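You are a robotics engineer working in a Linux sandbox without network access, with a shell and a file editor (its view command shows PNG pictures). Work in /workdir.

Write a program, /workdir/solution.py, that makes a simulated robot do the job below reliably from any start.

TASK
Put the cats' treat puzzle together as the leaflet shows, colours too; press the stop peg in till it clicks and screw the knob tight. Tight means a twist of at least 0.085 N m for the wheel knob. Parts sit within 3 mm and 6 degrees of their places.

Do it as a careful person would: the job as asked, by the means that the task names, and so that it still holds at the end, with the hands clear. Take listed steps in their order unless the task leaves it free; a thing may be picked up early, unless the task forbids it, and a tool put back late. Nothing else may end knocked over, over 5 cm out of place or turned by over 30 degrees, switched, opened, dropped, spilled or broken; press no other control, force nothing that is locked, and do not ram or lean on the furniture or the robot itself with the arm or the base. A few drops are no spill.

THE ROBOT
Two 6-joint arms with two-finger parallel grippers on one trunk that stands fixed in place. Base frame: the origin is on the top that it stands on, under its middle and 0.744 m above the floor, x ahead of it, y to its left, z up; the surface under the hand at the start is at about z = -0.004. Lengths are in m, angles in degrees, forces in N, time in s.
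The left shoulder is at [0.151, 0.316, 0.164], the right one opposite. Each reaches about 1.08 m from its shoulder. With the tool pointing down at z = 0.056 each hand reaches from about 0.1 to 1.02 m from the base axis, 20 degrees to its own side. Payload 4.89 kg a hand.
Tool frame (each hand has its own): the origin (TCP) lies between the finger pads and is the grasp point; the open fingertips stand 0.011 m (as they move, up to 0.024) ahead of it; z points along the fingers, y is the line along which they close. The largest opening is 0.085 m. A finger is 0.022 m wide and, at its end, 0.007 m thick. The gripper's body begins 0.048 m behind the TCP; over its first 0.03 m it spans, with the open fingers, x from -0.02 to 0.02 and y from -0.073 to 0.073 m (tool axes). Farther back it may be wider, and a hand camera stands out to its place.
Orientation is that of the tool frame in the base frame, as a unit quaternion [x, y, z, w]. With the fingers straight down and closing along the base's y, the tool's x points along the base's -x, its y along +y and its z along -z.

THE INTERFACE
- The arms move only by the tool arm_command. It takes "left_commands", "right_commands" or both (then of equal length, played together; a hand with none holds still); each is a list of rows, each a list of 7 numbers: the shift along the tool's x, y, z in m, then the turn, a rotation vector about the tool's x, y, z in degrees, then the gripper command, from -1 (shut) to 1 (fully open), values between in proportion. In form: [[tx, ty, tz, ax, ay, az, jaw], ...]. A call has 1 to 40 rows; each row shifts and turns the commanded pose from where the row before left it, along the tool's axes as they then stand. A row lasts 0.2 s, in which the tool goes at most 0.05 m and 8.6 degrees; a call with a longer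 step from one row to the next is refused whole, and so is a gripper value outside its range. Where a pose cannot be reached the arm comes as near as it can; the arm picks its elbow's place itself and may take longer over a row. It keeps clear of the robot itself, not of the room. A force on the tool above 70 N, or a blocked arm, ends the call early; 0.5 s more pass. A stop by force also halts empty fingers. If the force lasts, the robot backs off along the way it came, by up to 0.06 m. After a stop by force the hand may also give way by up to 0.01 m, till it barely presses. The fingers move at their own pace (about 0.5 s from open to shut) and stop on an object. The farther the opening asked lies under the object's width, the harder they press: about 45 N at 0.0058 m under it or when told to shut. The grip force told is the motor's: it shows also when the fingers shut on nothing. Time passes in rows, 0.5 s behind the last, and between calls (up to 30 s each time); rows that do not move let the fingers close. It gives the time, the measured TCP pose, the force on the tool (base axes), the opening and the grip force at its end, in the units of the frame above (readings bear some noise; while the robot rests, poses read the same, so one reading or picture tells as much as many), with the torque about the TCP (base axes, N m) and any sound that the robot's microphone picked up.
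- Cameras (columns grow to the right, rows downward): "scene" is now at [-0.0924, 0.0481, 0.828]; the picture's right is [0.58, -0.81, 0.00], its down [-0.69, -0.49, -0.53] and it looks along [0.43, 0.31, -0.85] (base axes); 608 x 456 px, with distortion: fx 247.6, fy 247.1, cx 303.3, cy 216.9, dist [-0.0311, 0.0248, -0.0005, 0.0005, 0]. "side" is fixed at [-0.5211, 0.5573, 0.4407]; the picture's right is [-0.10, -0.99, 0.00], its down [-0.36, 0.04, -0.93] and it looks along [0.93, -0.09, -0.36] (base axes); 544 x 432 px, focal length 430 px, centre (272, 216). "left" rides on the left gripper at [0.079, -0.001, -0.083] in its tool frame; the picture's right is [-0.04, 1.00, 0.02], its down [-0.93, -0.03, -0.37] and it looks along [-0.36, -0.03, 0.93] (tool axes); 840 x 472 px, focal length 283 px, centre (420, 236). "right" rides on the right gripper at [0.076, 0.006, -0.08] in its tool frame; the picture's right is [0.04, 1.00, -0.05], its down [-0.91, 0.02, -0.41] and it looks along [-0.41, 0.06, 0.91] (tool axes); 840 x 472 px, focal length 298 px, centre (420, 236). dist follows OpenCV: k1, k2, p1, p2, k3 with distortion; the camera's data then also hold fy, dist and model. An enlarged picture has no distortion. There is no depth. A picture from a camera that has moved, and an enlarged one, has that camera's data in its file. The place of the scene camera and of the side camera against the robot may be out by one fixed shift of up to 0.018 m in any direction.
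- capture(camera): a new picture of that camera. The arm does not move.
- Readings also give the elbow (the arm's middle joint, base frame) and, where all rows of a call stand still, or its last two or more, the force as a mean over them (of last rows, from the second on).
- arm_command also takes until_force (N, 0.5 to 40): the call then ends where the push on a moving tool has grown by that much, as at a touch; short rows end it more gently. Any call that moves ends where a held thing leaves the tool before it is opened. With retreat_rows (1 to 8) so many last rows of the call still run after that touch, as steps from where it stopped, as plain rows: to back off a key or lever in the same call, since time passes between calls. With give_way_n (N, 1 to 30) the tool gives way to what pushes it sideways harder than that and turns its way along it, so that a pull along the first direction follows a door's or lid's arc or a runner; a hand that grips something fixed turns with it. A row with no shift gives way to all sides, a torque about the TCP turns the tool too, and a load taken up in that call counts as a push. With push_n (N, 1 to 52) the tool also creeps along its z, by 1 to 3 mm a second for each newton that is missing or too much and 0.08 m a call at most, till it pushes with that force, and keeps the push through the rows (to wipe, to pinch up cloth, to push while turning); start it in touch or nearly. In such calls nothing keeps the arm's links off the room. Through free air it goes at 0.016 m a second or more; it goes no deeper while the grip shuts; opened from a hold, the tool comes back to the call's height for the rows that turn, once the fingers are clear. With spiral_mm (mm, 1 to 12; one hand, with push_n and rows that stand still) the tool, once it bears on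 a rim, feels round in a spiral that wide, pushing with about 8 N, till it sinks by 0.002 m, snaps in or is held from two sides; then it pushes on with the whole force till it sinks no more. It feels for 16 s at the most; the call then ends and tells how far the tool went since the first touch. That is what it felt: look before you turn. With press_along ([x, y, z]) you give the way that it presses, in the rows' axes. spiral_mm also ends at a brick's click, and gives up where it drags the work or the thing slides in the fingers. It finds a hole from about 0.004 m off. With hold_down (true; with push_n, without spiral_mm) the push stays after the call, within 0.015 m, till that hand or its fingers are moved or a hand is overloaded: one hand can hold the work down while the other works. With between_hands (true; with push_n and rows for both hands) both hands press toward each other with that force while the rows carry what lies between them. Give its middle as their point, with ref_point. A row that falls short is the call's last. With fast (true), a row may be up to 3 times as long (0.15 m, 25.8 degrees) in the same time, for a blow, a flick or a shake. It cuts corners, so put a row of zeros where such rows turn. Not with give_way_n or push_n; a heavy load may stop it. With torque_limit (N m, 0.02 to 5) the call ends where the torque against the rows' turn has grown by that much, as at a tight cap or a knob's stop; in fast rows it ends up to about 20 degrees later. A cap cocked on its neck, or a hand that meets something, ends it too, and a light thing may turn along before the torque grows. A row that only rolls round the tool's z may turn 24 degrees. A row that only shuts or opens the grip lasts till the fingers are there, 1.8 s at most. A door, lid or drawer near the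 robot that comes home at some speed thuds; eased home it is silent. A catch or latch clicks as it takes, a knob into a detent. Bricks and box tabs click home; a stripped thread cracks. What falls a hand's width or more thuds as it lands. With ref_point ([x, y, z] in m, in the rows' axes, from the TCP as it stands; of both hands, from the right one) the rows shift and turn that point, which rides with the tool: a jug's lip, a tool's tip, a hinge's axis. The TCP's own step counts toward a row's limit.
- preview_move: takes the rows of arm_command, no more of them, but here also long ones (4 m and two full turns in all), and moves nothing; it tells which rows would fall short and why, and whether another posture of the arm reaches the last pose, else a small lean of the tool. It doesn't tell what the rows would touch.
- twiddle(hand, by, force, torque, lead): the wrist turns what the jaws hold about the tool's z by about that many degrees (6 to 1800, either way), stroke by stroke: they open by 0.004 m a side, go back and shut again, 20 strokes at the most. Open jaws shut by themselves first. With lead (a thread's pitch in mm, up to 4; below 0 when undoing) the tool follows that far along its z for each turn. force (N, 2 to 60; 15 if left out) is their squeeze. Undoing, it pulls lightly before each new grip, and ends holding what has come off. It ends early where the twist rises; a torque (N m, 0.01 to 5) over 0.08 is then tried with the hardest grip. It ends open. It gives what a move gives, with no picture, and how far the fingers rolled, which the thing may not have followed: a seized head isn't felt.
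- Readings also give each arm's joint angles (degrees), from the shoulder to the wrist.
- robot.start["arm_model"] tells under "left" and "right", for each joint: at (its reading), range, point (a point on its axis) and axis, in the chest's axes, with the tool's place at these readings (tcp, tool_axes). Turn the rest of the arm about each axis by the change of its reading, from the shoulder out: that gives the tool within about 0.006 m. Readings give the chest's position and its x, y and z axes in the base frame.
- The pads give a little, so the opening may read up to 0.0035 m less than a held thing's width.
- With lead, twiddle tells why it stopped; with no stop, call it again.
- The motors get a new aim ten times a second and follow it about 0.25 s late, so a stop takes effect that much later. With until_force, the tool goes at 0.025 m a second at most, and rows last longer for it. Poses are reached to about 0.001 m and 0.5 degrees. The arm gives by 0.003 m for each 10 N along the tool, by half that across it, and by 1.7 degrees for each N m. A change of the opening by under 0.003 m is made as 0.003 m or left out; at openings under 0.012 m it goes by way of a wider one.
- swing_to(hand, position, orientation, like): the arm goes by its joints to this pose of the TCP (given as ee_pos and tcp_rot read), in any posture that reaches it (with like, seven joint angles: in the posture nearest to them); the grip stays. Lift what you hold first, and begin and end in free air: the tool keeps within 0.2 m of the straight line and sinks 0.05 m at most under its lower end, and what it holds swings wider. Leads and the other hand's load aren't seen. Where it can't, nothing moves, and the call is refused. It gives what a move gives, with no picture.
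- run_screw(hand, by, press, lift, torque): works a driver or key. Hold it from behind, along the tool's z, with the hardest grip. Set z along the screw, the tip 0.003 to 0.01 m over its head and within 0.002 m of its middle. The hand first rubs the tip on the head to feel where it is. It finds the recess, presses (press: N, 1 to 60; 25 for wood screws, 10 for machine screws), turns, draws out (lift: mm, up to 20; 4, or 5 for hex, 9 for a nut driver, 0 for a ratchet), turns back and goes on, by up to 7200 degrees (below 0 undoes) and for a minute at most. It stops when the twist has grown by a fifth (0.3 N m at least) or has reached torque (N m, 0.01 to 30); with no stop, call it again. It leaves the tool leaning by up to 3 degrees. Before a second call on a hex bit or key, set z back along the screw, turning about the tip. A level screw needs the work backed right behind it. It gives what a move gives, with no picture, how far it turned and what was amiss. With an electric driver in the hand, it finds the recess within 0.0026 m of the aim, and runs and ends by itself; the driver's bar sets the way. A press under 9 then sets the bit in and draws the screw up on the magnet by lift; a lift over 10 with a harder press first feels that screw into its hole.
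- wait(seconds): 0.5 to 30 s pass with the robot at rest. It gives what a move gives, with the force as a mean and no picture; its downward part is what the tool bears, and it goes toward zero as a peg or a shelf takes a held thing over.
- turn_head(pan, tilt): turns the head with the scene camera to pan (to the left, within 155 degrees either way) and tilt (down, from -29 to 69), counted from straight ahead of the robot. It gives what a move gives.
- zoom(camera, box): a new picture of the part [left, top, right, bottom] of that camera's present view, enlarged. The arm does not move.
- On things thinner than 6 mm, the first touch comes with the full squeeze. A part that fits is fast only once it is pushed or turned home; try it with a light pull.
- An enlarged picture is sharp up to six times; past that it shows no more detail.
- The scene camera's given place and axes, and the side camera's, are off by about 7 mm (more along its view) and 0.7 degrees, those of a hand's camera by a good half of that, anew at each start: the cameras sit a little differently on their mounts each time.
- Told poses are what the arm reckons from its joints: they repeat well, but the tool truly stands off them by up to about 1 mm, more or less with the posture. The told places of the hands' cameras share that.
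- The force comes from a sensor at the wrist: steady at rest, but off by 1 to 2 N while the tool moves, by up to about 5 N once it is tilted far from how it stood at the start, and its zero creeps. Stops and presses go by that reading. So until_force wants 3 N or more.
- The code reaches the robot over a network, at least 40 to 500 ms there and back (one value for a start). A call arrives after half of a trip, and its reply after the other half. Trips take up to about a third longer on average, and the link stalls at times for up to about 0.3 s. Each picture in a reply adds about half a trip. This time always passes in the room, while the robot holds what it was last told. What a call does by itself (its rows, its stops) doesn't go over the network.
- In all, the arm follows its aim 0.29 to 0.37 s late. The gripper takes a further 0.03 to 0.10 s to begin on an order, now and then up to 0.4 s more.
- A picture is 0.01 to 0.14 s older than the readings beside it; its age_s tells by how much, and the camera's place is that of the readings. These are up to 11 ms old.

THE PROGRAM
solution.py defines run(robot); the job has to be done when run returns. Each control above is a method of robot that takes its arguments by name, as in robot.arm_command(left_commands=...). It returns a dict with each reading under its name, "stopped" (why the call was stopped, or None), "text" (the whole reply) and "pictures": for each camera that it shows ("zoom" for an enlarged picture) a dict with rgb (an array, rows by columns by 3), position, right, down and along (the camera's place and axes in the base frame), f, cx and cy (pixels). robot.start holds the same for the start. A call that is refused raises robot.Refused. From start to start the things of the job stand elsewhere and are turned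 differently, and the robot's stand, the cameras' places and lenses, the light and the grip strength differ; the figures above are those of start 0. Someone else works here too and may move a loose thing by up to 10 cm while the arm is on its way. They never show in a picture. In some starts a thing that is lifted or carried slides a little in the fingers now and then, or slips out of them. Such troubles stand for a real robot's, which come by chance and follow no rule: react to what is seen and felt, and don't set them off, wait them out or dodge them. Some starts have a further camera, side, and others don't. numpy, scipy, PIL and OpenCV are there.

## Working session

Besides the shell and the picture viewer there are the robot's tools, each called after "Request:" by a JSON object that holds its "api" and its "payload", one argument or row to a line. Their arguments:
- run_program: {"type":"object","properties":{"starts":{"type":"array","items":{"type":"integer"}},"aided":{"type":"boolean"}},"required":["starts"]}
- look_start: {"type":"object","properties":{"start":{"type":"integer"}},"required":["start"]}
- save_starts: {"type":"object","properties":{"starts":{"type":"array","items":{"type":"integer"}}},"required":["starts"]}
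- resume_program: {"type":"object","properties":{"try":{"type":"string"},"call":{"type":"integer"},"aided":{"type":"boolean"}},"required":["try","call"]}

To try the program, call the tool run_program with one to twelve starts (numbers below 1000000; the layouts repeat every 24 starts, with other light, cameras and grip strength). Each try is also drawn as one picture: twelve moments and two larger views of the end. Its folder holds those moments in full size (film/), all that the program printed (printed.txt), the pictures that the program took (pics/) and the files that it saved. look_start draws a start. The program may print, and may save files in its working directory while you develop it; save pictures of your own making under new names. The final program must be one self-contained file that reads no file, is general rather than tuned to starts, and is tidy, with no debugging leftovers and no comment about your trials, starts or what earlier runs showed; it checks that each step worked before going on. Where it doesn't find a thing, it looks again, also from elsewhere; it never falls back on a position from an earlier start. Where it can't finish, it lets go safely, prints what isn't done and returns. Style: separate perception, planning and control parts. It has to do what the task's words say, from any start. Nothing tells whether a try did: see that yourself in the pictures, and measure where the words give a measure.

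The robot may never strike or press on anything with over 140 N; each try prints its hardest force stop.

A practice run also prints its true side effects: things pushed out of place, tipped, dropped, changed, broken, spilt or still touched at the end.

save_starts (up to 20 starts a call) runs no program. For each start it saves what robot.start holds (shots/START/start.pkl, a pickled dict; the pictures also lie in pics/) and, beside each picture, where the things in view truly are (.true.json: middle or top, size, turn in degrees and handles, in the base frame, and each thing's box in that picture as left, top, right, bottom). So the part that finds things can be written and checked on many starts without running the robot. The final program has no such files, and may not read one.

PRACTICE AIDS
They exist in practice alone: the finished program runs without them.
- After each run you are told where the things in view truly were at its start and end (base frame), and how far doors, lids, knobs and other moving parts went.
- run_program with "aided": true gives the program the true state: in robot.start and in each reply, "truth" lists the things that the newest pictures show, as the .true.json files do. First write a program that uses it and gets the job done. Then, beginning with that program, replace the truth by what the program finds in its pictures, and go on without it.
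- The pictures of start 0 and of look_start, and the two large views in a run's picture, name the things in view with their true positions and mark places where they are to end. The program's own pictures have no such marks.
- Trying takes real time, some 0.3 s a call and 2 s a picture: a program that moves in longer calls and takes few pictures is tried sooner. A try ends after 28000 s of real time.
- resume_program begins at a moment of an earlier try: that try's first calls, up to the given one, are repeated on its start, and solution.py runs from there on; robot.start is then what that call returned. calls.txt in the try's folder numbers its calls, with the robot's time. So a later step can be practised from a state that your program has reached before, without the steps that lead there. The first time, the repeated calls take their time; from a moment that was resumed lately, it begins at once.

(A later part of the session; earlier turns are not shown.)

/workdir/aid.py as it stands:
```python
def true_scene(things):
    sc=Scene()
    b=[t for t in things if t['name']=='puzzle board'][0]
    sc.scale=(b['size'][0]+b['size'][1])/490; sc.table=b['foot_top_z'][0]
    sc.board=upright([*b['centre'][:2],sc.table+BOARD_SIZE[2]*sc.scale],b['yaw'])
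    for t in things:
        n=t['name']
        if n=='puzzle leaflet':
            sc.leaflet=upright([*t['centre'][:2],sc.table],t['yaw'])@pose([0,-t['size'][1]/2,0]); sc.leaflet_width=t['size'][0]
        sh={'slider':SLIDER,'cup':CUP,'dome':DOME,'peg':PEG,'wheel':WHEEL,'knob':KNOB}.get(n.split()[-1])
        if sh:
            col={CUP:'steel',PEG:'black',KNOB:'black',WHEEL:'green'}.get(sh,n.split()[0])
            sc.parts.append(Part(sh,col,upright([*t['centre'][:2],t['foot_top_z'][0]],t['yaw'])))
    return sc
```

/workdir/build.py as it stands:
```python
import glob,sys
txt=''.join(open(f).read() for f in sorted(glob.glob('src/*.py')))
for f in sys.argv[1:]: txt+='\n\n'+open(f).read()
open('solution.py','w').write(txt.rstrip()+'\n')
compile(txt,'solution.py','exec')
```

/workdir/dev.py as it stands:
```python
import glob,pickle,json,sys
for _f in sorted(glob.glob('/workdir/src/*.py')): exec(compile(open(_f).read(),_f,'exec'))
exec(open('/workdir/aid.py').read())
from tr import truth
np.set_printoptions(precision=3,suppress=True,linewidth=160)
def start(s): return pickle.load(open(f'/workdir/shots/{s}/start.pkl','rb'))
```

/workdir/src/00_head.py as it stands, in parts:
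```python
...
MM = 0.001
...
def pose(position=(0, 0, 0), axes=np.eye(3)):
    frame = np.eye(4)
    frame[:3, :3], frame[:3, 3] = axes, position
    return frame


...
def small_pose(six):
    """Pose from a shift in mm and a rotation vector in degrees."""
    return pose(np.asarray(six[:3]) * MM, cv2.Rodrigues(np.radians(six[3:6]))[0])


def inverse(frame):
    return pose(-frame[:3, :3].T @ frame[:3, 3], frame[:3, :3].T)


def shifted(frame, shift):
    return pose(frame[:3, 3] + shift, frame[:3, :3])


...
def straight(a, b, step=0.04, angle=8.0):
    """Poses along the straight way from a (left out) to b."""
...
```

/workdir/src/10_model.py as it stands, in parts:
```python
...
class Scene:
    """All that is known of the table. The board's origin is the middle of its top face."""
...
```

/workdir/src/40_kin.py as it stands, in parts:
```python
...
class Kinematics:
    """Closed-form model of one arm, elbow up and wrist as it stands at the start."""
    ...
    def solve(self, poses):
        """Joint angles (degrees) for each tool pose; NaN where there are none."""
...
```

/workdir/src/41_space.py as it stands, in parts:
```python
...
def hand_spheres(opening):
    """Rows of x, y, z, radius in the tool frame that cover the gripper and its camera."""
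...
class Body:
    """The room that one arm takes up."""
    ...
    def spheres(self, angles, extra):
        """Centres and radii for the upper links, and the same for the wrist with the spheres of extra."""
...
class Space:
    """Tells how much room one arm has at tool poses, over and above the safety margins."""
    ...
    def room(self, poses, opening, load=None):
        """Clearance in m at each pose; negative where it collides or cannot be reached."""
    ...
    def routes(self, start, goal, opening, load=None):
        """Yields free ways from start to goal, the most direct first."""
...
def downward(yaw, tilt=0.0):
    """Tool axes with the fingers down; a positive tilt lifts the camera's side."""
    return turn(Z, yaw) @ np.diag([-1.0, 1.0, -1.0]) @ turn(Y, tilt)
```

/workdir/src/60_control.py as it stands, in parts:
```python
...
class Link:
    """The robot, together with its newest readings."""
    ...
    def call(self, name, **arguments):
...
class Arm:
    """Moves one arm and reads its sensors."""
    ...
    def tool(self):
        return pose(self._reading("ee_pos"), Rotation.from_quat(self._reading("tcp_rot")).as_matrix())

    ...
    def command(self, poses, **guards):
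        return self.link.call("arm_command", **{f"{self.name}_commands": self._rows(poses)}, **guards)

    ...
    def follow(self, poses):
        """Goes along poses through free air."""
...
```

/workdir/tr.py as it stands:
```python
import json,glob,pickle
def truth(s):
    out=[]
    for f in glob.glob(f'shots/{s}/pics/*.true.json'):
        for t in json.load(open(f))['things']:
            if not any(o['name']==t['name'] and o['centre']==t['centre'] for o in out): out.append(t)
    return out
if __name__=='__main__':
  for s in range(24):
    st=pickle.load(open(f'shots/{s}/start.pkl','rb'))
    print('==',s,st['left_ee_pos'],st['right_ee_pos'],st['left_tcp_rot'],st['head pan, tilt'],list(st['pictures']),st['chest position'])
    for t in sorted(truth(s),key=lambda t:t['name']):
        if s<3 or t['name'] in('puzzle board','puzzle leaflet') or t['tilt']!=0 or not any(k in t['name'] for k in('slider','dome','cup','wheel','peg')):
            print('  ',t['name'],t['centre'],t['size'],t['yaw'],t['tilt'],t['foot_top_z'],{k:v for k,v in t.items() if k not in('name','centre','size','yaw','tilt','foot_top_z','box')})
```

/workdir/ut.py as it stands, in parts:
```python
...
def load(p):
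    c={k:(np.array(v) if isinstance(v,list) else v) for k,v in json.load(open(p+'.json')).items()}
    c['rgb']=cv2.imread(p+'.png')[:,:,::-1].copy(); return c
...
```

Request:
{"api": "run_program", "payload": {
  "starts": [10],
  "aided": true
}}

```text
start 10: the program ran to its end; ended at 189 s after 444 calls; force stops 0; side effects: none; picture: runs/006_start10/film.png
truly, at the start (base frame, m): puzzle board middle [0.245, 0.055, 0.019], turned -90.0 degrees; red slider middle [0.048, -0.106, 0.01], turned -82.0 degrees; treat cup middle [0.268, 0.502, 0.008], turned -124.0 degrees; red dome middle [0.337, 0.256, 0.011], turned -136.0 degrees; blue slider middle [0.182, -0.189, 0.01], turned -79.0 degrees; treat cup middle [0.208, 0.307, 0.008], turned -101.0 degrees; blue dome middle [0.264, -0.183, 0.011], turned -72.0 degrees; yellow slider middle [0.105, 0.178, 0.01], turned -101.0 degrees; treat cup middle [0.211, 0.402, 0.008], turned -68.0 degrees; yellow dome middle [0.239, -0.252, 0.011], turned -132.0 degrees; treat wheel middle [0.35, -0.218, 0.003], turned -104.0 degrees; stop peg middle [0.364, 0.4, 0.008], turned -119.0 degrees; wheel knob middle [0.08, -0.292, 0.002], turned -92.0 degrees; puzzle leaflet middle [0.606, 0.056, 0.128], turned -90.0 degrees
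truly, at the end (base frame, m): puzzle board middle [0.245, 0.055, 0.019], turned -90.0 degrees; red slider middle [0.048, -0.106, 0.01], turned -82.0 degrees; treat cup middle [0.268, 0.502, 0.008], turned -124.0 degrees; red dome middle [0.337, 0.256, 0.011], turned -136.0 degrees; blue slider middle [0.182, -0.189, 0.01], turned -79.0 degrees; treat cup middle [0.208, 0.307, 0.008], turned -101.0 degrees; blue dome middle [0.264, -0.183, 0.011], turned -72.0 degrees; yellow slider middle [0.105, 0.178, 0.01], turned -101.0 degrees; treat cup middle [0.211, 0.402, 0.008], turned -68.0 degrees; yellow dome middle [0.239, -0.252, 0.011], turned -132.0 degrees; treat wheel middle [0.35, -0.218, 0.003], turned -104.0 degrees; stop peg middle [0.364, 0.4, 0.008], turned -119.0 degrees; wheel knob middle [0.08, -0.292, 0.002], turned -92.0 degrees; puzzle leaflet middle [0.606, 0.056, 0.128], turned -90.0 degrees
corr 0 0 [-0.12 -0.19  0.34  0.41]
corr 0 1 [-0.32 -0.09 -0.46  0.38]
corr 0 2 [-0.12 -0.09  0.64  0.36]
corr 0 3 [-0.32 -0.19 -0.56  0.54]
wait [-0.32 -0.09 -0.46  0.51]
zero [-0.32 -0.09 -0.46  0.51]
down [ 0.68  0.01 -0.06  0.38] None
corr 1 0 [-0.7   0.93  0.5   0.28]
corr 1 1 [ 0.6   0.43 -0.5   0.16]
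corr 1 2 [-0.4  -0.17  0.3   0.34]
corr 1 3 [ 0.9  -0.67 -0.8   0.41]
wait [ 0.9  -0.57 -0.9   0.41]
zero [ 0.9  -0.57 -0.8   0.41]
down [-0.5   0.03  0.3   0.16] None
corr 2 0 [-0.32  0.1   0.25  0.44]
corr 2 1 [-0.22  0.1   0.05  0.23]
corr 2 2 [-0.12  0.1   0.15  0.23]
corr 2 3 [ 0.18 -0.9   0.15  0.59]
wait [ 0.08 -0.8   0.05  0.51]
zero [ 0.08 -0.8   0.05  0.51]
down [-0.12  0.5  -0.75  0.36] None
corr 3 0 [-0.04 -0.32 -0.28  0.  ]
corr 3 1 [-0.04 -0.02  0.62  0.16]
corr 3 2 [-0.14 -0.02 -0.48  0.16]
corr 3 3 [-0.04 -0.12  0.62  0.38]
wait [-0.04 -0.12  0.52  0.38]
zero [-0.04 -0.12  0.52  0.36]
down [0.36 0.48 0.52 0.16] None
corr 4 0 [-0.49 -0.29 -0.18  0.  ]
corr 4 1 [ 0.41  0.31 -0.48  0.16]
corr 4 2 [-0.39 -0.19  0.62  0.16]
corr 4 3 [ 0.51  0.11 -0.68  0.36]
wait [ 0.61  0.11 -0.68  0.36]
zero [ 0.61  0.11 -0.68  0.36]
down [-0.29 -0.19  0.32  0.16] None
0.0404
120.79889988899231
```

```bash
cd /workdir; d=$(ls -d runs/* | tail -1); ls $d; cat $d/printed.txt | head -50
```

```text
calls.txt
film
film.png
pics
printed.txt
probe.pkl
solution.py
corr 0 0 [-0.12 -0.19  0.34  0.41]
corr 0 1 [-0.32 -0.09 -0.46  0.38]
corr 0 2 [-0.12 -0.09  0.64  0.36]
corr 0 3 [-0.32 -0.19 -0.56  0.54]
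wait [-0.32 -0.09 -0.46  0.51]
zero [-0.32 -0.09 -0.46  0.51]
down [ 0.68  0.01 -0.06  0.38] None
corr 1 0 [-0.7   0.93  0.5   0.28]
corr 1 1 [ 0.6   0.43 -0.5   0.16]
corr 1 2 [-0.4  -0.17  0.3   0.34]
corr 1 3 [ 0.9  -0.67 -0.8   0.41]
wait [ 0.9  -0.57 -0.9   0.41]
zero [ 0.9  -0.57 -0.8   0.41]
down [-0.5   0.03  0.3   0.16] None
corr 2 0 [-0.32  0.1   0.25  0.44]
corr 2 1 [-0.22  0.1   0.05  0.23]
corr 2 2 [-0.12  0.1   0.15  0.23]
corr 2 3 [ 0.18 -0.9   0.15  0.59]
wait [ 0.08 -0.8   0.05  0.51]
zero [ 0.08 -0.8   0.05  0.51]
down [-0.12  0.5  -0.75  0.36] None
corr 3 0 [-0.04 -0.32 -0.28  0.  ]
corr 3 1 [-0.04 -0.02  0.62  0.16]
corr 3 2 [-0.14 -0.02 -0.48  0.16]
corr 3 3 [-0.04 -0.12  0.62  0.38]
wait [-0.04 -0.12  0.52  0.38]
zero [-0.04 -0.12  0.52  0.36]
down [0.36 0.48 0.52 0.16] None
corr 4 0 [-0.49 -0.29 -0.18  0.  ]
corr 4 1 [ 0.41  0.31 -0.48  0.16]
corr 4 2 [-0.39 -0.19  0.62  0.16]
corr 4 3 [ 0.51  0.11 -0.68  0.36]
wait [ 0.61  0.11 -0.68  0.36]
zero [ 0.61  0.11 -0.68  0.36]
down [-0.29 -0.19  0.32  0.16] None
0.0404
120.79889988899231
```

```bash
cd /workdir; cat > x_fine.py <<'E'
def run(robot):
    np.set_printoptions(precision=2,suppress=True,linewidth=200)
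    link=Link(robot);L=Arm(link,'left');Rr=Arm(link,'right')
    sc=true_scene(robot.start['truth'])
    def go(a,o,T): a.follow(next(Space(sc,a.body,o.body,o.angles).routes(a.tool,T,a.opening)))
    T=pose([0.33,0.2,0.25],downward(0))
    go(L,Rr,T)
    log=open('log.txt','w')
    err=lambda T:np.r_[(L.tool[:3,3]-T[:3,3])/MM,Rotation.from_matrix(L.tool[:3,:3]@T[:3,:3].T).as_rotvec(degrees=True)]
    for ax in (0,1,2):
      T=L.tool
      for d in (.0002,-.0002):
        e=[]
        for i in range(6):
            row=[0.]*6+[1];row[ax]=d;link.call('arm_command',left_commands=[row]);e.append(err(T)[ax])
        print(ax,d,np.array(e),err(T),file=log)
    rng=np.random.default_rng(0)
    for mode in ('plain','ease','zeros','slow','half'):
        E=[]
        for i in range(10):
            T=pose([0.33,0.2,0.2]+rng.uniform(-.03,.03,3),downward(rng.uniform(-20,20)))
            S=shifted(T,Z*.02)
            L.command(straight(L.tool,S))
            if mode=='plain': L.command([T])
            if mode=='ease': L.command([shifted(T,Z*h*MM) for h in (12,6,3,1.5,.7,.3,.1,0)])
            if mode=='zeros': L.command([T]*8)
            if mode=='slow': L.command([shifted(T,Z*h*MM) for h in range(19,-1,-1)])
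            if mode=='half':
                L.command([T])
                for k in range(2): L.command([L.tool@small_pose(.5*np.r_[(inverse(L.tool)@T)[:3,3]/MM,Rotation.from_matrix((inverse(L.tool)@T)[:3,:3]).as_rotvec(degrees=True)])])
            E.append(err(T))
        print(mode,np.mean(E,0),np.std(E,0),file=log)
    log.close()
E
python3 build.py aid.py x_fine.py; python3 - <<'E'
from dev import *
import re,collections
out,ra=pickle.load(open('runs/006_start10/probe.pkl','rb'))
print(collections.Counter(re.sub(r'[-\d.]+','#',t) for w,t in out).most_common(12))
E
```

```text
[('every row is in reach', 132), ("left hand would fall short: row #, #, #, #, # (row #: the arm would meet the robot's body; short by # m and # degrees; no clear posture reaches the last pose from here)", 34), ("left hand would fall short: row #, #, #, # (row #: the arm would meet the robot's body; short by # m and # degrees; no clear posture reaches the last pose from here)", 21), ("left hand would fall short: row #, #, #, #, #, # (row #: the arm would meet the robot's body; short by # m and # degrees; no clear posture reaches the last pose from here)", 21), ("left hand would fall short: row #, #, #, #, #, #, #, # (row #: the arm would meet the robot's body; short by # m and # degrees; no clear posture reaches the last pose from here)", 18), ("left hand would fall short: row #, #, #, #, #, #, # (row #: the arm would meet the robot's body; short by # m and # degrees; no clear posture reaches the last pose from here)", 16), ("left hand would fall short: row #, #, #, #, #, #, #, #, #, #, # (row #: the arm would meet the robot's body; short by # m and # degrees; no clear posture reaches the last pose from here)", 16), ("left hand would fall short: row #, #, # (row #: the arm would meet the robot's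 body; short by # m and # degrees; no clear posture reaches the last pose from here)", 15), ("left hand would fall short: row #, #, #, #, #, #, #, #, # (row #: the arm would meet the robot's body; short by # m and # degrees; no clear posture reaches the last pose from here)", 13), ("left hand would fall short: row #, #, #, #, #, #, #, #, #, # (row #: the arm would meet the robot's body; short by # m and # degrees; no clear posture reaches the last pose from here)", 13), ("left hand would fall short: row #, # (row #: the arm would meet the robot's body; short by # m and # degrees; no clear posture reaches the last pose from here)", 12), ('left hand would fall short: row #, #, #, #, #, #, #, #, #, # (row #: the arm would meet the other arm; short by # m and # degrees; no clear posture reaches the last pose from here; it does with the tool turned by [#, #, #] degrees about the base axes)', 8)]
```

Request:
{"api": "run_program", "payload": {
  "starts": [10],
  "aided": true
}}

```text
start 10: the program ran to its end; ended at 252 s after 157 calls; force stops 0; side effects: none; picture: runs/007_start10/film.png
truly, at the start (base frame, m): puzzle board middle [0.245, 0.055, 0.019], turned -90.0 degrees; red slider middle [0.048, -0.106, 0.01], turned -82.0 degrees; treat cup middle [0.268, 0.502, 0.008], turned -124.0 degrees; red dome middle [0.337, 0.256, 0.011], turned -136.0 degrees; blue slider middle [0.182, -0.189, 0.01], turned -79.0 degrees; treat cup middle [0.208, 0.307, 0.008], turned -101.0 degrees; blue dome middle [0.264, -0.183, 0.011], turned -72.0 degrees; yellow slider middle [0.105, 0.178, 0.01], turned -101.0 degrees; treat cup middle [0.211, 0.402, 0.008], turned -68.0 degrees; yellow dome middle [0.239, -0.252, 0.011], turned -132.0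 degrees; treat wheel middle [0.35, -0.218, 0.003], turned -104.0 degrees; stop peg middle [0.364, 0.4, 0.008], turned -119.0 degrees; wheel knob middle [0.08, -0.292, 0.002], turned -92.0 degrees; puzzle leaflet middle [0.606, 0.056, 0.128], turned -90.0 degrees
truly, at the end (base frame, m): puzzle board middle [0.245, 0.055, 0.019], turned -90.0 degrees; red slider middle [0.048, -0.106, 0.01], turned -82.0 degrees; treat cup middle [0.268, 0.502, 0.008], turned -124.0 degrees; red dome middle [0.337, 0.256, 0.011], turned -136.0 degrees; blue slider middle [0.182, -0.189, 0.01], turned -79.0 degrees; treat cup middle [0.208, 0.307, 0.008], turned -101.0 degrees; blue dome middle [0.264, -0.183, 0.011], turned -72.0 degrees; yellow slider middle [0.105, 0.178, 0.01], turned -101.0 degrees; treat cup middle [0.211, 0.402, 0.008], turned -68.0 degrees; yellow dome middle [0.239, -0.252, 0.011], turned -132.0 degrees; treat wheel middle [0.35, -0.218, 0.003], turned -104.0 degrees; stop peg middle [0.364, 0.4, 0.008], turned -119.0 degrees; wheel knob middle [0.08, -0.292, 0.002], turned -92.0 degrees; puzzle leaflet middle [0.606, 0.056, 0.128], turned -90.0 degrees
```

```bash
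cd /workdir; d=$(ls -d runs/* | tail -1); cat $d/log.txt
```

```text
0 0.0002 [ 0.4 -0.5 -0.7 -0.7 -0.7 -0.7] [-0.7  -0.8   0.    0.11  0.11  0.  ]
0 -0.0002 [-0.7 -0.7 -0.7 -0.7  0.3  0.3] [ 0.3  -0.3  -0.1   0.11  0.11  0.  ]
1 0.0002 [0.  0.  0.  0.8 0.8 0.8] [-0.2  0.8 -0.2  0.   0.   0. ]
1 -0.0002 [ 0.8  0.8  0.8  0.8 -0.1 -0.1] [ 0.1 -0.1 -0.2  0.   0.   0. ]
2 0.0002 [ 0.   0.   0.   0.   0.  -1.1] [-0.2  0.1 -1.1  0.   0.   0. ]
2 -0.0002 [-1.1 -0.5 -0.6 -0.6 -0.6  0.8] [-0.3  0.   0.8  0.   0.   0. ]
plain [-0.02  0.29  0.11  0.1   0.09 -0.  ] [0.32 0.37 0.34 0.22 0.19 0.21]
ease [ 0.31 -0.09 -0.13 -0.05  0.05 -0.12] [0.43 0.35 0.41 0.2  0.2  0.2 ]
zeros [-0.16  0.13  0.16  0.03  0.01  0.07] [0.35 0.46 0.23 0.24 0.23 0.14]
slow [ 0.05 -0.06 -0.03  0.01 -0.   -0.03] [0.42 0.37 0.37 0.19 0.2  0.16]
half [-0.03 -0.04  0.21  0.07 -0.09  0.03] [0.34 0.33 0.24 0.22 0.19 0.15]
```

```bash
cd /workdir; cat > x_fine.py <<'E'
def run(robot):
    np.set_printoptions(precision=2,suppress=True,linewidth=250)
    link=Link(robot);L=Arm(link,'left');Rr=Arm(link,'right')
    log=open('log.txt','w')
    err=lambda T:np.r_[(L.tool[:3,3]-T[:3,3])/MM,Rotation.from_matrix(L.tool[:3,:3]@T[:3,:3].T).as_rotvec(degrees=True)]
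    C=L.tool
    def cmd(poses,**k):
        nonlocal C
        steps=[inverse(a)@b for a,b in zip([C]+poses,poses)];C=poses[-1]
        return link.call('arm_command',left_commands=[[*s[:3,3].tolist(),*Rotation.from_matrix(s[:3,:3]).as_rotvec(degrees=True).tolist(),1] for s in steps],**k)
    rng=np.random.default_rng(0)
    for i in range(16):
        T=pose([0.33,0.2,0.25]+rng.uniform(-.03,.03,3),downward(rng.uniform(-20,20)))
        cmd(straight(C,T),**({'until_force':5} if i>10 else {}));print(err(T),file=log)
    for ax,d in ((0,.0002),(1,.0002),(3,.05),(5,.05)):
        T=L.tool;e=[]
        for i in range(36):
            row=[0.]*6+[1];row[ax]=d*(1 if i<22 else -1);link.call('arm_command',left_commands=[row]);e.append(err(T))
        print(ax,file=log)
        for r in np.array(e).T: print(' '.join('%4.1f'%v for v in r),file=log)
    log.close()
E
python3 build.py aid.py x_fine.py
```

```text
(no output)
```

Request:
{"api": "run_program", "payload": {
  "starts": [10],
  "aided": true
}}

```text
start 10: the program ran to its end; ended at 187 s after 160 calls; force stops 0; side effects: none; picture: runs/008_start10/film.png
truly, at the start (base frame, m): puzzle board middle [0.245, 0.055, 0.019], turned -90.0 degrees; red slider middle [0.048, -0.106, 0.01], turned -82.0 degrees; treat cup middle [0.268, 0.502, 0.008], turned -124.0 degrees; red dome middle [0.337, 0.256, 0.011], turned -136.0 degrees; blue slider middle [0.182, -0.189, 0.01], turned -79.0 degrees; treat cup middle [0.208, 0.307, 0.008], turned -101.0 degrees; blue dome middle [0.264, -0.183, 0.011], turned -72.0 degrees; yellow slider middle [0.105, 0.178, 0.01], turned -101.0 degrees; treat cup middle [0.211, 0.402, 0.008], turned -68.0 degrees; yellow dome middle [0.239, -0.252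, 0.011], turned -132.0 degrees; treat wheel middle [0.35, -0.218, 0.003], turned -104.0 degrees; stop peg middle [0.364, 0.4, 0.008], turned -119.0 degrees; wheel knob middle [0.08, -0.292, 0.002], turned -92.0 degrees; puzzle leaflet middle [0.606, 0.056, 0.128], turned -90.0 degrees
truly, at the end (base frame, m): puzzle board middle [0.245, 0.055, 0.019], turned -90.0 degrees; red slider middle [0.048, -0.106, 0.01], turned -82.0 degrees; treat cup middle [0.268, 0.502, 0.008], turned -124.0 degrees; red dome middle [0.337, 0.256, 0.011], turned -136.0 degrees; blue slider middle [0.182, -0.189, 0.01], turned -79.0 degrees; treat cup middle [0.208, 0.307, 0.008], turned -101.0 degrees; blue dome middle [0.264, -0.183, 0.011], turned -72.0 degrees; yellow slider middle [0.105, 0.178, 0.01], turned -101.0 degrees; treat cup middle [0.211, 0.402, 0.008], turned -68.0 degrees; yellow dome middle [0.239, -0.252, 0.011], turned -132.0 degrees; treat wheel middle [0.35, -0.218, 0.003], turned -104.0 degrees; stop peg middle [0.364, 0.4, 0.008], turned -119.0 degrees; wheel knob middle [0.08, -0.292, 0.002], turned -92.0 degrees; puzzle leaflet middle [0.606, 0.056, 0.128], turned -90.0 degrees
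```

```bash
cd /workdir; d=$(ls -d runs/* | tail -1); cat $d/log.txt | sed 's/  */ /g'
```

```text
[-0.52 0.41 -0.46 0.21 -0.15 0.23]
[ 0.5 0.53 0.1 0.12 -0.11 0.11]
[-0.32 0.2 0.15 -0.04 -0.23 -0.03]
[-0.44 -0.32 0.02 0.34 -0.04 -0.24]
[-0.19 -0.09 -0.28 0. 0. 0.11]
[ 0.3 0.14 0.16 0.24 -0.22 -0.04]
[-0.22 0.68 -0.43 -0.13 0.09 -0.12]
[-0.33 0.27 0.09 -0.11 0.12 0.2 ]
[ 0.59 0.11 -0.02 -0.11 0.01 0.14]
[-0.05 0.63 0.16 -0.22 0.13 -0.04]
[-0.49 -0.31 -0.66 0.01 0.11 0.3 ]
[-0.1 -0.12 -0.23 -0.12 0.11 0. ]
[-0.14 -0.26 -0.23 -0.13 -0.22 -0.13]
[ 0.41 -0.01 -0.47 -0.1 0.13 0.21]
[-0.32 0.12 -0.64 -0.32 0.17 0.09]
[-0.07 -0.31 -0.75 0.23 0.01 -0.12]
0
 0.0 0.0 0.0 0.0 -1.0 -1.0 -1.0 -1.0 -1.0 -2.2 -2.2 -2.2 -2.2 -2.2 -2.9 -2.8 -2.8 -2.8 -2.8 -2.8 -3.9 -3.9 -3.9 -3.9 -3.8 -2.8 -2.8 -2.8 -2.8 -2.8 -2.2 -2.2 -2.2 -2.3 -2.2 -2.2
 0.2 0.2 0.2 0.2 0.6 0.6 0.6 0.6 0.6 0.5 0.5 0.5 0.5 0.5 -0.1 -0.1 -0.1 -0.1 -0.1 -0.1 -0.4 -0.4 -0.3 -0.4 -0.4 0.2 0.1 0.1 0.1 0.1 0.3 0.2 0.2 0.2 0.2 0.2
 0.0 0.0 0.0 0.0 -0.1 -0.1 -0.1 0.0 0.0 0.2 0.2 0.2 0.2 0.2 0.1 0.1 0.1 0.1 0.1 0.1 -0.1 -0.1 -0.1 -0.1 -0.1 0.1 0.1 0.1 0.1 0.1 -0.1 -0.2 -0.2 -0.2 -0.2 -0.2
-0.1 -0.1 -0.1 -0.1 -0.1 -0.1 -0.1 -0.1 -0.1 -0.1 -0.1 -0.1 -0.1 -0.1 -0.1 -0.1 -0.1 -0.1 -0.1 -0.1 -0.1 -0.1 -0.1 -0.1 -0.1 -0.1 -0.1 -0.1 -0.1 -0.1 -0.1 -0.1 -0.1 -0.1 -0.1 -0.1
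 0.1 0.1 0.1 0.1 0.1 0.1 0.1 0.1 0.1 0.1 0.1 0.1 0.1 0.1 0.1 0.1 0.1 0.1 0.1 0.1 0.1 0.1 0.1 0.1 0.1 0.1 0.1 0.1 0.1 0.1 0.1 0.1 0.1 0.1 0.1 0.1
 0.0 0.0 0.0 0.0 0.0 0.0 0.0 0.0 0.0 0.0 0.0 0.0 0.0 0.0 0.0 0.0 0.0 0.0 0.0 0.0 0.0 0.0 0.0 0.0 0.0 0.0 0.0 0.0 0.0 0.0 0.0 0.0 0.0 0.0 0.0 0.0
1
 1.3 1.2 1.2 0.7 0.8 0.8 0.8 0.5 0.5 0.5 0.5 0.5 0.5 0.2 0.2 0.2 0.2 0.2 0.9 0.9 0.9 0.9 1.0 1.0 0.9 0.9 0.9 0.4 0.4 0.4 0.4 0.4 0.6 0.6 0.6 0.6
 0.4 0.4 0.4 1.5 1.3 1.3 1.3 2.2 2.2 2.2 2.2 2.2 2.2 3.1 3.1 3.1 3.1 3.1 4.4 4.4 4.4 4.4 4.4 4.4 4.4 4.4 4.4 3.3 3.3 3.3 3.3 3.3 2.3 2.3 2.3 2.3
 0.2 0.2 0.2 0.9 0.8 0.8 0.8 0.8 0.9 0.8 0.9 0.9 0.8 0.9 0.9 0.9 0.9 0.9 0.7 0.7 0.7 0.7 0.7 0.7 0.7 0.7 0.7 0.9 0.9 0.9 0.9 0.9 0.8 0.7 0.7 0.7
 0.0 0.0 0.0 0.0 0.0 0.0 0.0 0.0 0.0 0.0 0.0 0.0 0.0 0.0 0.0 0.0 0.0 0.0 0.0 0.0 0.0 0.0 0.0 0.0 0.0 0.0 0.0 0.0 0.0 0.0 0.0 0.0 0.0 0.0 0.0 0.0
 0.0 0.0 0.0 0.0 0.0 0.0 0.0 0.0 0.0 0.0 0.0 0.0 0.0 0.0 0.0 0.0 0.0 0.0 0.0 0.0 0.0 0.0 0.0 0.0 0.0 0.0 0.0 0.0 0.0 0.0 0.0 0.0 0.0 0.0 0.0 0.0
 0.0 0.0 0.0 0.0 0.0 0.0 0.0 0.0 0.0 0.0 0.0 0.0 0.0 0.0 0.0 0.0 0.0 0.0 0.0 0.0 0.0 0.0 0.0 0.0 0.0 0.0 0.0 0.0 0.0 0.0 0.0 0.0 0.0 0.0 0.0 0.0
3
 0.0 0.0 0.0 0.0 0.0 0.0 0.0 0.0 0.0 0.0 0.0 0.0 0.0 0.0 -0.1 0.0 0.0 0.0 0.0 0.0 0.0 0.0 0.0 0.0 0.0 0.0 0.0 0.0 0.0 0.0 0.0 0.0 0.1 0.0 0.0 0.0
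 0.0 0.0 0.0 0.2 0.1 0.1 0.1 0.1 0.1 0.1 0.1 0.1 0.1 0.1 0.3 0.2 0.2 0.2 0.2 0.2 0.2 0.2 0.2 0.2 0.2 0.2 0.2 0.2 0.2 0.2 0.2 0.2 0.1 0.1 0.1 0.1
 0.0 0.0 0.0 -0.1 0.0 0.0 0.0 0.0 0.0 0.0 0.0 0.0 0.0 0.0 -0.1 0.0 0.0 0.0 0.0 0.0 0.0 0.0 0.0 0.0 0.0 0.0 0.0 0.0 0.0 0.0 0.0 0.0 0.0 -0.1 -0.1 -0.1
 0.0 0.0 0.0 -0.5 -0.5 -0.5 -0.5 -0.5 -0.5 -0.5 -0.5 -0.5 -0.5 -0.5 -0.9 -0.9 -1.0 -1.0 -0.9 -1.0 -1.0 -1.0 -1.0 -1.0 -0.9 -1.0 -1.0 -1.0 -1.0 -1.0 -0.9 -0.9 -0.5 -0.5 -0.5 -0.5
 0.0 0.0 0.0 -0.2 -0.2 -0.2 -0.2 -0.2 -0.2 -0.2 -0.2 -0.2 -0.2 -0.2 -0.4 -0.4 -0.4 -0.4 -0.4 -0.4 -0.4 -0.4 -0.4 -0.4 -0.4 -0.4 -0.4 -0.4 -0.4 -0.4 -0.4 -0.4 -0.2 -0.2 -0.2 -0.2
 0.0 0.0 0.0 0.0 0.0 0.0 0.0 0.0 0.0 0.0 0.0 0.0 0.0 0.0 0.0 0.0 0.0 0.0 0.0 0.0 0.0 0.0 0.0 0.0 0.0 0.0 0.0 0.0 0.0 0.0 0.0 0.0 0.0 0.0 0.0 0.0
5
 0.0 0.0 0.0 0.0 0.0 0.0 0.0 0.0 0.0 0.0 0.0 0.0 0.0 0.0 0.0 0.0 0.0 0.0 0.0 0.1 0.0 0.0 0.1 0.0 0.0 0.0 0.0 0.1 0.1 0.1 0.0 0.0 0.0 0.0 0.1 0.1
 0.0 0.0 0.0 0.0 0.0 0.0 0.0 0.0 0.0 0.0 0.0 0.0 0.0 0.0 0.0 0.0 0.0 0.0 0.0 0.0 0.0 0.0 0.0 0.0 0.0 0.0 0.0 0.0 0.0 0.0 0.0 0.0 0.0 0.0 0.0 0.0
 0.0 0.0 0.0 0.0 0.0 0.0 0.0 0.0 0.0 0.0 0.0 0.0 0.0 0.0 0.0 0.0 0.0 0.0 0.0 0.0 0.0 0.0 0.0 0.0 0.0 0.0 0.0 0.0 -0.1 -0.1 -0.1 -0.1 -0.1 -0.1 -0.1 -0.1
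 0.0 0.0 0.0 0.0 0.0 0.0 0.0 0.0 0.0 0.0 0.0 0.0 0.0 0.0 0.0 0.0 0.0 0.0 -0.1 -0.1 -0.1 -0.1 -0.1 -0.1 -0.1 -0.1 -0.1 -0.1 0.0 0.0 0.0 0.0 0.0 0.0 0.0 0.0
 0.0 0.0 0.0 0.0 0.0 0.0 0.0 0.0 -0.0 -0.0 -0.0 -0.0 -0.0 -0.0 -0.0 -0.0 -0.0 -0.0 -0.0 -0.0 -0.0 -0.0 -0.0 -0.0 -0.0 -0.0 -0.0 -0.0 -0.0 -0.0 -0.0 -0.0 -0.0 -0.0 -0.0 -0.0
 0.0 0.0 0.0 0.0 0.0 0.0 0.0 0.0 -0.5 -0.5 -0.5 -0.5 -0.5 -0.5 -0.5 -0.5 -0.5 -0.5 -1.0 -1.0 -1.0 -1.0 -1.0 -1.0 -1.0 -1.0 -1.0 -1.0 -0.5 -0.5 -0.5 -0.5 -0.5 -0.5 -0.5 -0.5
```

```bash
cd /workdir; cat > an_probe.py <<'E'
from dev import *
import re,collections
out,ra=pickle.load(open('runs/006_start10/probe.pkl','rb'))
st=start(10);B={h:Body(Kinematics(st['arm_model'][h],np.array(st['chest position']))) for h in('left','right')}
sp=Space(Scene(table=-.05),B['left'],B['right'],ra)
res=collections.defaultdict(list);free=collections.defaultdict(list)
def near(P):
    u,w,h=B['left'].spheres(sp.kinematics.solve(P),hand_spheres(.04))
    pts=np.hstack([u[0],w[0],h[0]])[0];rad=np.r_[u[1]+.012,w[1]+.012,h[1]]
    nm=['U%d'%i for i in range(len(u[1]))]+['W%d'%i for i in range(len(w[1]))]+(['pad']*6+['f1','f2','f3','f4'])*2+['b1','b2','box','stalk','cam']
    c=[]
    for n,d in zip(['mdrum','mbr','mbr','pole','head']+['o%d'%i for i in range(8)]+['table','col','plate','oplate'],sp.tall+sp.low):
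        g=d(pts)-rad
        if n=='col': g[:len(u[1])]=1
        c.append((g.min(),n,nm[g.argmin()]))
    k=len(u[1]);own=np.linalg.norm(pts[k:,None]-pts[None,:7],axis=-1)-rad[k:,None]-u[1][:7]-.008
    i,j=np.unravel_index(own.argmin(),own.shape);c.append((own.min(),'own%d'%j,nm[k+i]))
    return min(c)
for way,t in out:
    m=re.search(r'\(row (\d+): ([^;]*);',t)
    if m:
        P=way[int(m[1])-1]
        if sp.room([P],.04)[0]<-.5: res['unreach',m[2]].append(0);continue
        g,a,b=near(P);res[a,b,m[2][-14:]].append(round(g*1000))
    elif sp.room([way[-1]],.04)[0]>-.5:
        g,a,b=near(way[-1]);free[a,b].append(round(g*1000))
for k,v in sorted(res.items()):print(k,sorted(v))
print('free')
for k,v in sorted(free.items()):print(k,sorted(v))
E
python3 an_probe.py
```

```text
('col', 'W0', "e robot's body") [1, 2, 2, 2, 3, 3, 3, 4, 4, 5, 5]
('col', 'pad', "e robot's body") [-7, -6, -6, -6, -5, -5, -5, -4]
('mbr', 'b1', "e robot's body") [-17]
('mbr', 'f3', ' the other arm') [-1]
('mbr', 'f3', "e robot's body") [-26, -5]
('mbr', 'f4', "e robot's body") [-30, -28, -22, -22, -20, -20, -19, -16]
('mdrum', 'f2', "e robot's body") [-21, -20, -20, -19, -19, -19, -19, -19, -19, -19, -18, -18, -18, -18, -18, -18, -17, -17, -17, -16, -16, -16, -16, -15]
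('mdrum', 'f3', "e robot's body") [-14, -13]
('mdrum', 'pad', "e robot's body") [-23, -23, -23, -22, -22, -20, -17, -17]
('o1', 'W3', ' the other arm') [-11]
('o1', 'W3', "e robot's body") [-11, -4, 2, 5]
('o1', 'W4', ' the other arm') [-13]
('o1', 'W4', "e robot's body") [-1]
('o1', 'W7', ' the other arm') [-14, -13, -10, -10, -8]
('o1', 'W7', "e robot's body") [-6]
('o1', 'box', ' the other arm') [-7]
('o1', 'cam', ' the other arm') [-11, -10, -9, -9, -8, -8, -8, -8, -7, -7, -4]
('o1', 'cam', "e robot's body") [-15, -11, -8, -6]
('o1', 'f4', ' the other arm') [6, 6, 6, 7]
('o2', 'W3', ' the other arm') [-7, -7, -6, -6, -4, -2, -1, -1, 0, 1, 1, 2, 2]
('o7', 'W5', ' the other arm') [32, 34, 35]
('oplate', 'pad', ' the other arm') [-4, -4, 1]
('oplate', 'pad', "e robot's body") [-4, -4, -4, -4, -4, -4, -4, -4, -4, -4, -4, -4, -3, -2, -2, -1, -1, 0, 1, 1, 2, 4]
('own0', 'cam', "e robot's body") [-16, -13, -13, -13, -12, -12, -12, -11, -10, -10, -10, -8, -8, -7, -7, -6, -6, -6, -6, -6, -5, -5, -5, -5, -2]
('own1', 'cam', "e robot's body") [-14, -12, -11, -11, -11, -10, -10, -9, -8, -8, -7, -7, -7, -7, -6, -6, -6, -5, -4, -4, -4]
('plate', 'pad', "e robot's body") [-4, -4, -4, -4, -4, -4, -4, -4, -4, -4, -4, -4, -4, -4, -4, -4, -4, -4, -4, -4, -4, -4, -4, -4, -4, -4, -4, -4, -4, -4, -4, -4, -4, -4, -4, -4, -4, -4, -4, -4, -4, -4, -4, -4, -4, -4, -4, -4, -4, -4, -4, -4, -4, -4, -4, -4, -4, -4, -4, -4, -4, -4, -4, -3, -3, -1, -1, 0, 1, 2, 3, 4, 5, 5]
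('pole', 'U8', ' the other arm') [-4, -3, -3, -1, 0, 2]
('pole', 'box', "e robot's body") [-33, -27, -22]
free
('mbr', 'b1') [-31, -30, -26, -23, -22, -20, -16, -14, -14, -13, -11, -10]
('mbr', 'b2') [-12]
('mbr', 'box') [-35, -29, -28]
('mbr', 'cam') [-14, -13, -13, -12, -12, -12, -11, -11, -10, -10, -7, -4, -1]
('mbr', 'f3') [-35, -34, -33, -30, -29, -29, -28, -28, -28, -27, -25, -25, -24, -24, -23, -22, -20, -20, -20, -19, -18, -17, -11, -11]
('mbr', 'f4') [-37, -34, -33, -31, -26, -24, -24, -24, -24, -23, -23, -22, -21, -20, -18, -17, -16, -15, -15, -15, -14, -14, -14, -13, -13, -13, -13, -12, -8]
('mdrum', 'f2') [-16, -15, -15, -13]
('mdrum', 'pad') [-21, -20, -18, -16, -16, -13]
('o1', 'W5') [-7]
('own0', 'cam') [-8, -5]
('plate', 'pad') [-4, -4, -4, -4, -4, -4, -4, -4, -4, -4, -4, -4, -4, -4, -4, -4, -4, -4, -4, -4, -4]
('pole', 'W3') [-25, -24, -9]
('pole', 'W5') [-15, -14]
('pole', 'W7') [-14]
('pole', 'box') [-34, -33, -26, -18, -17]
('pole', 'cam') [-21, -21, -14]
```

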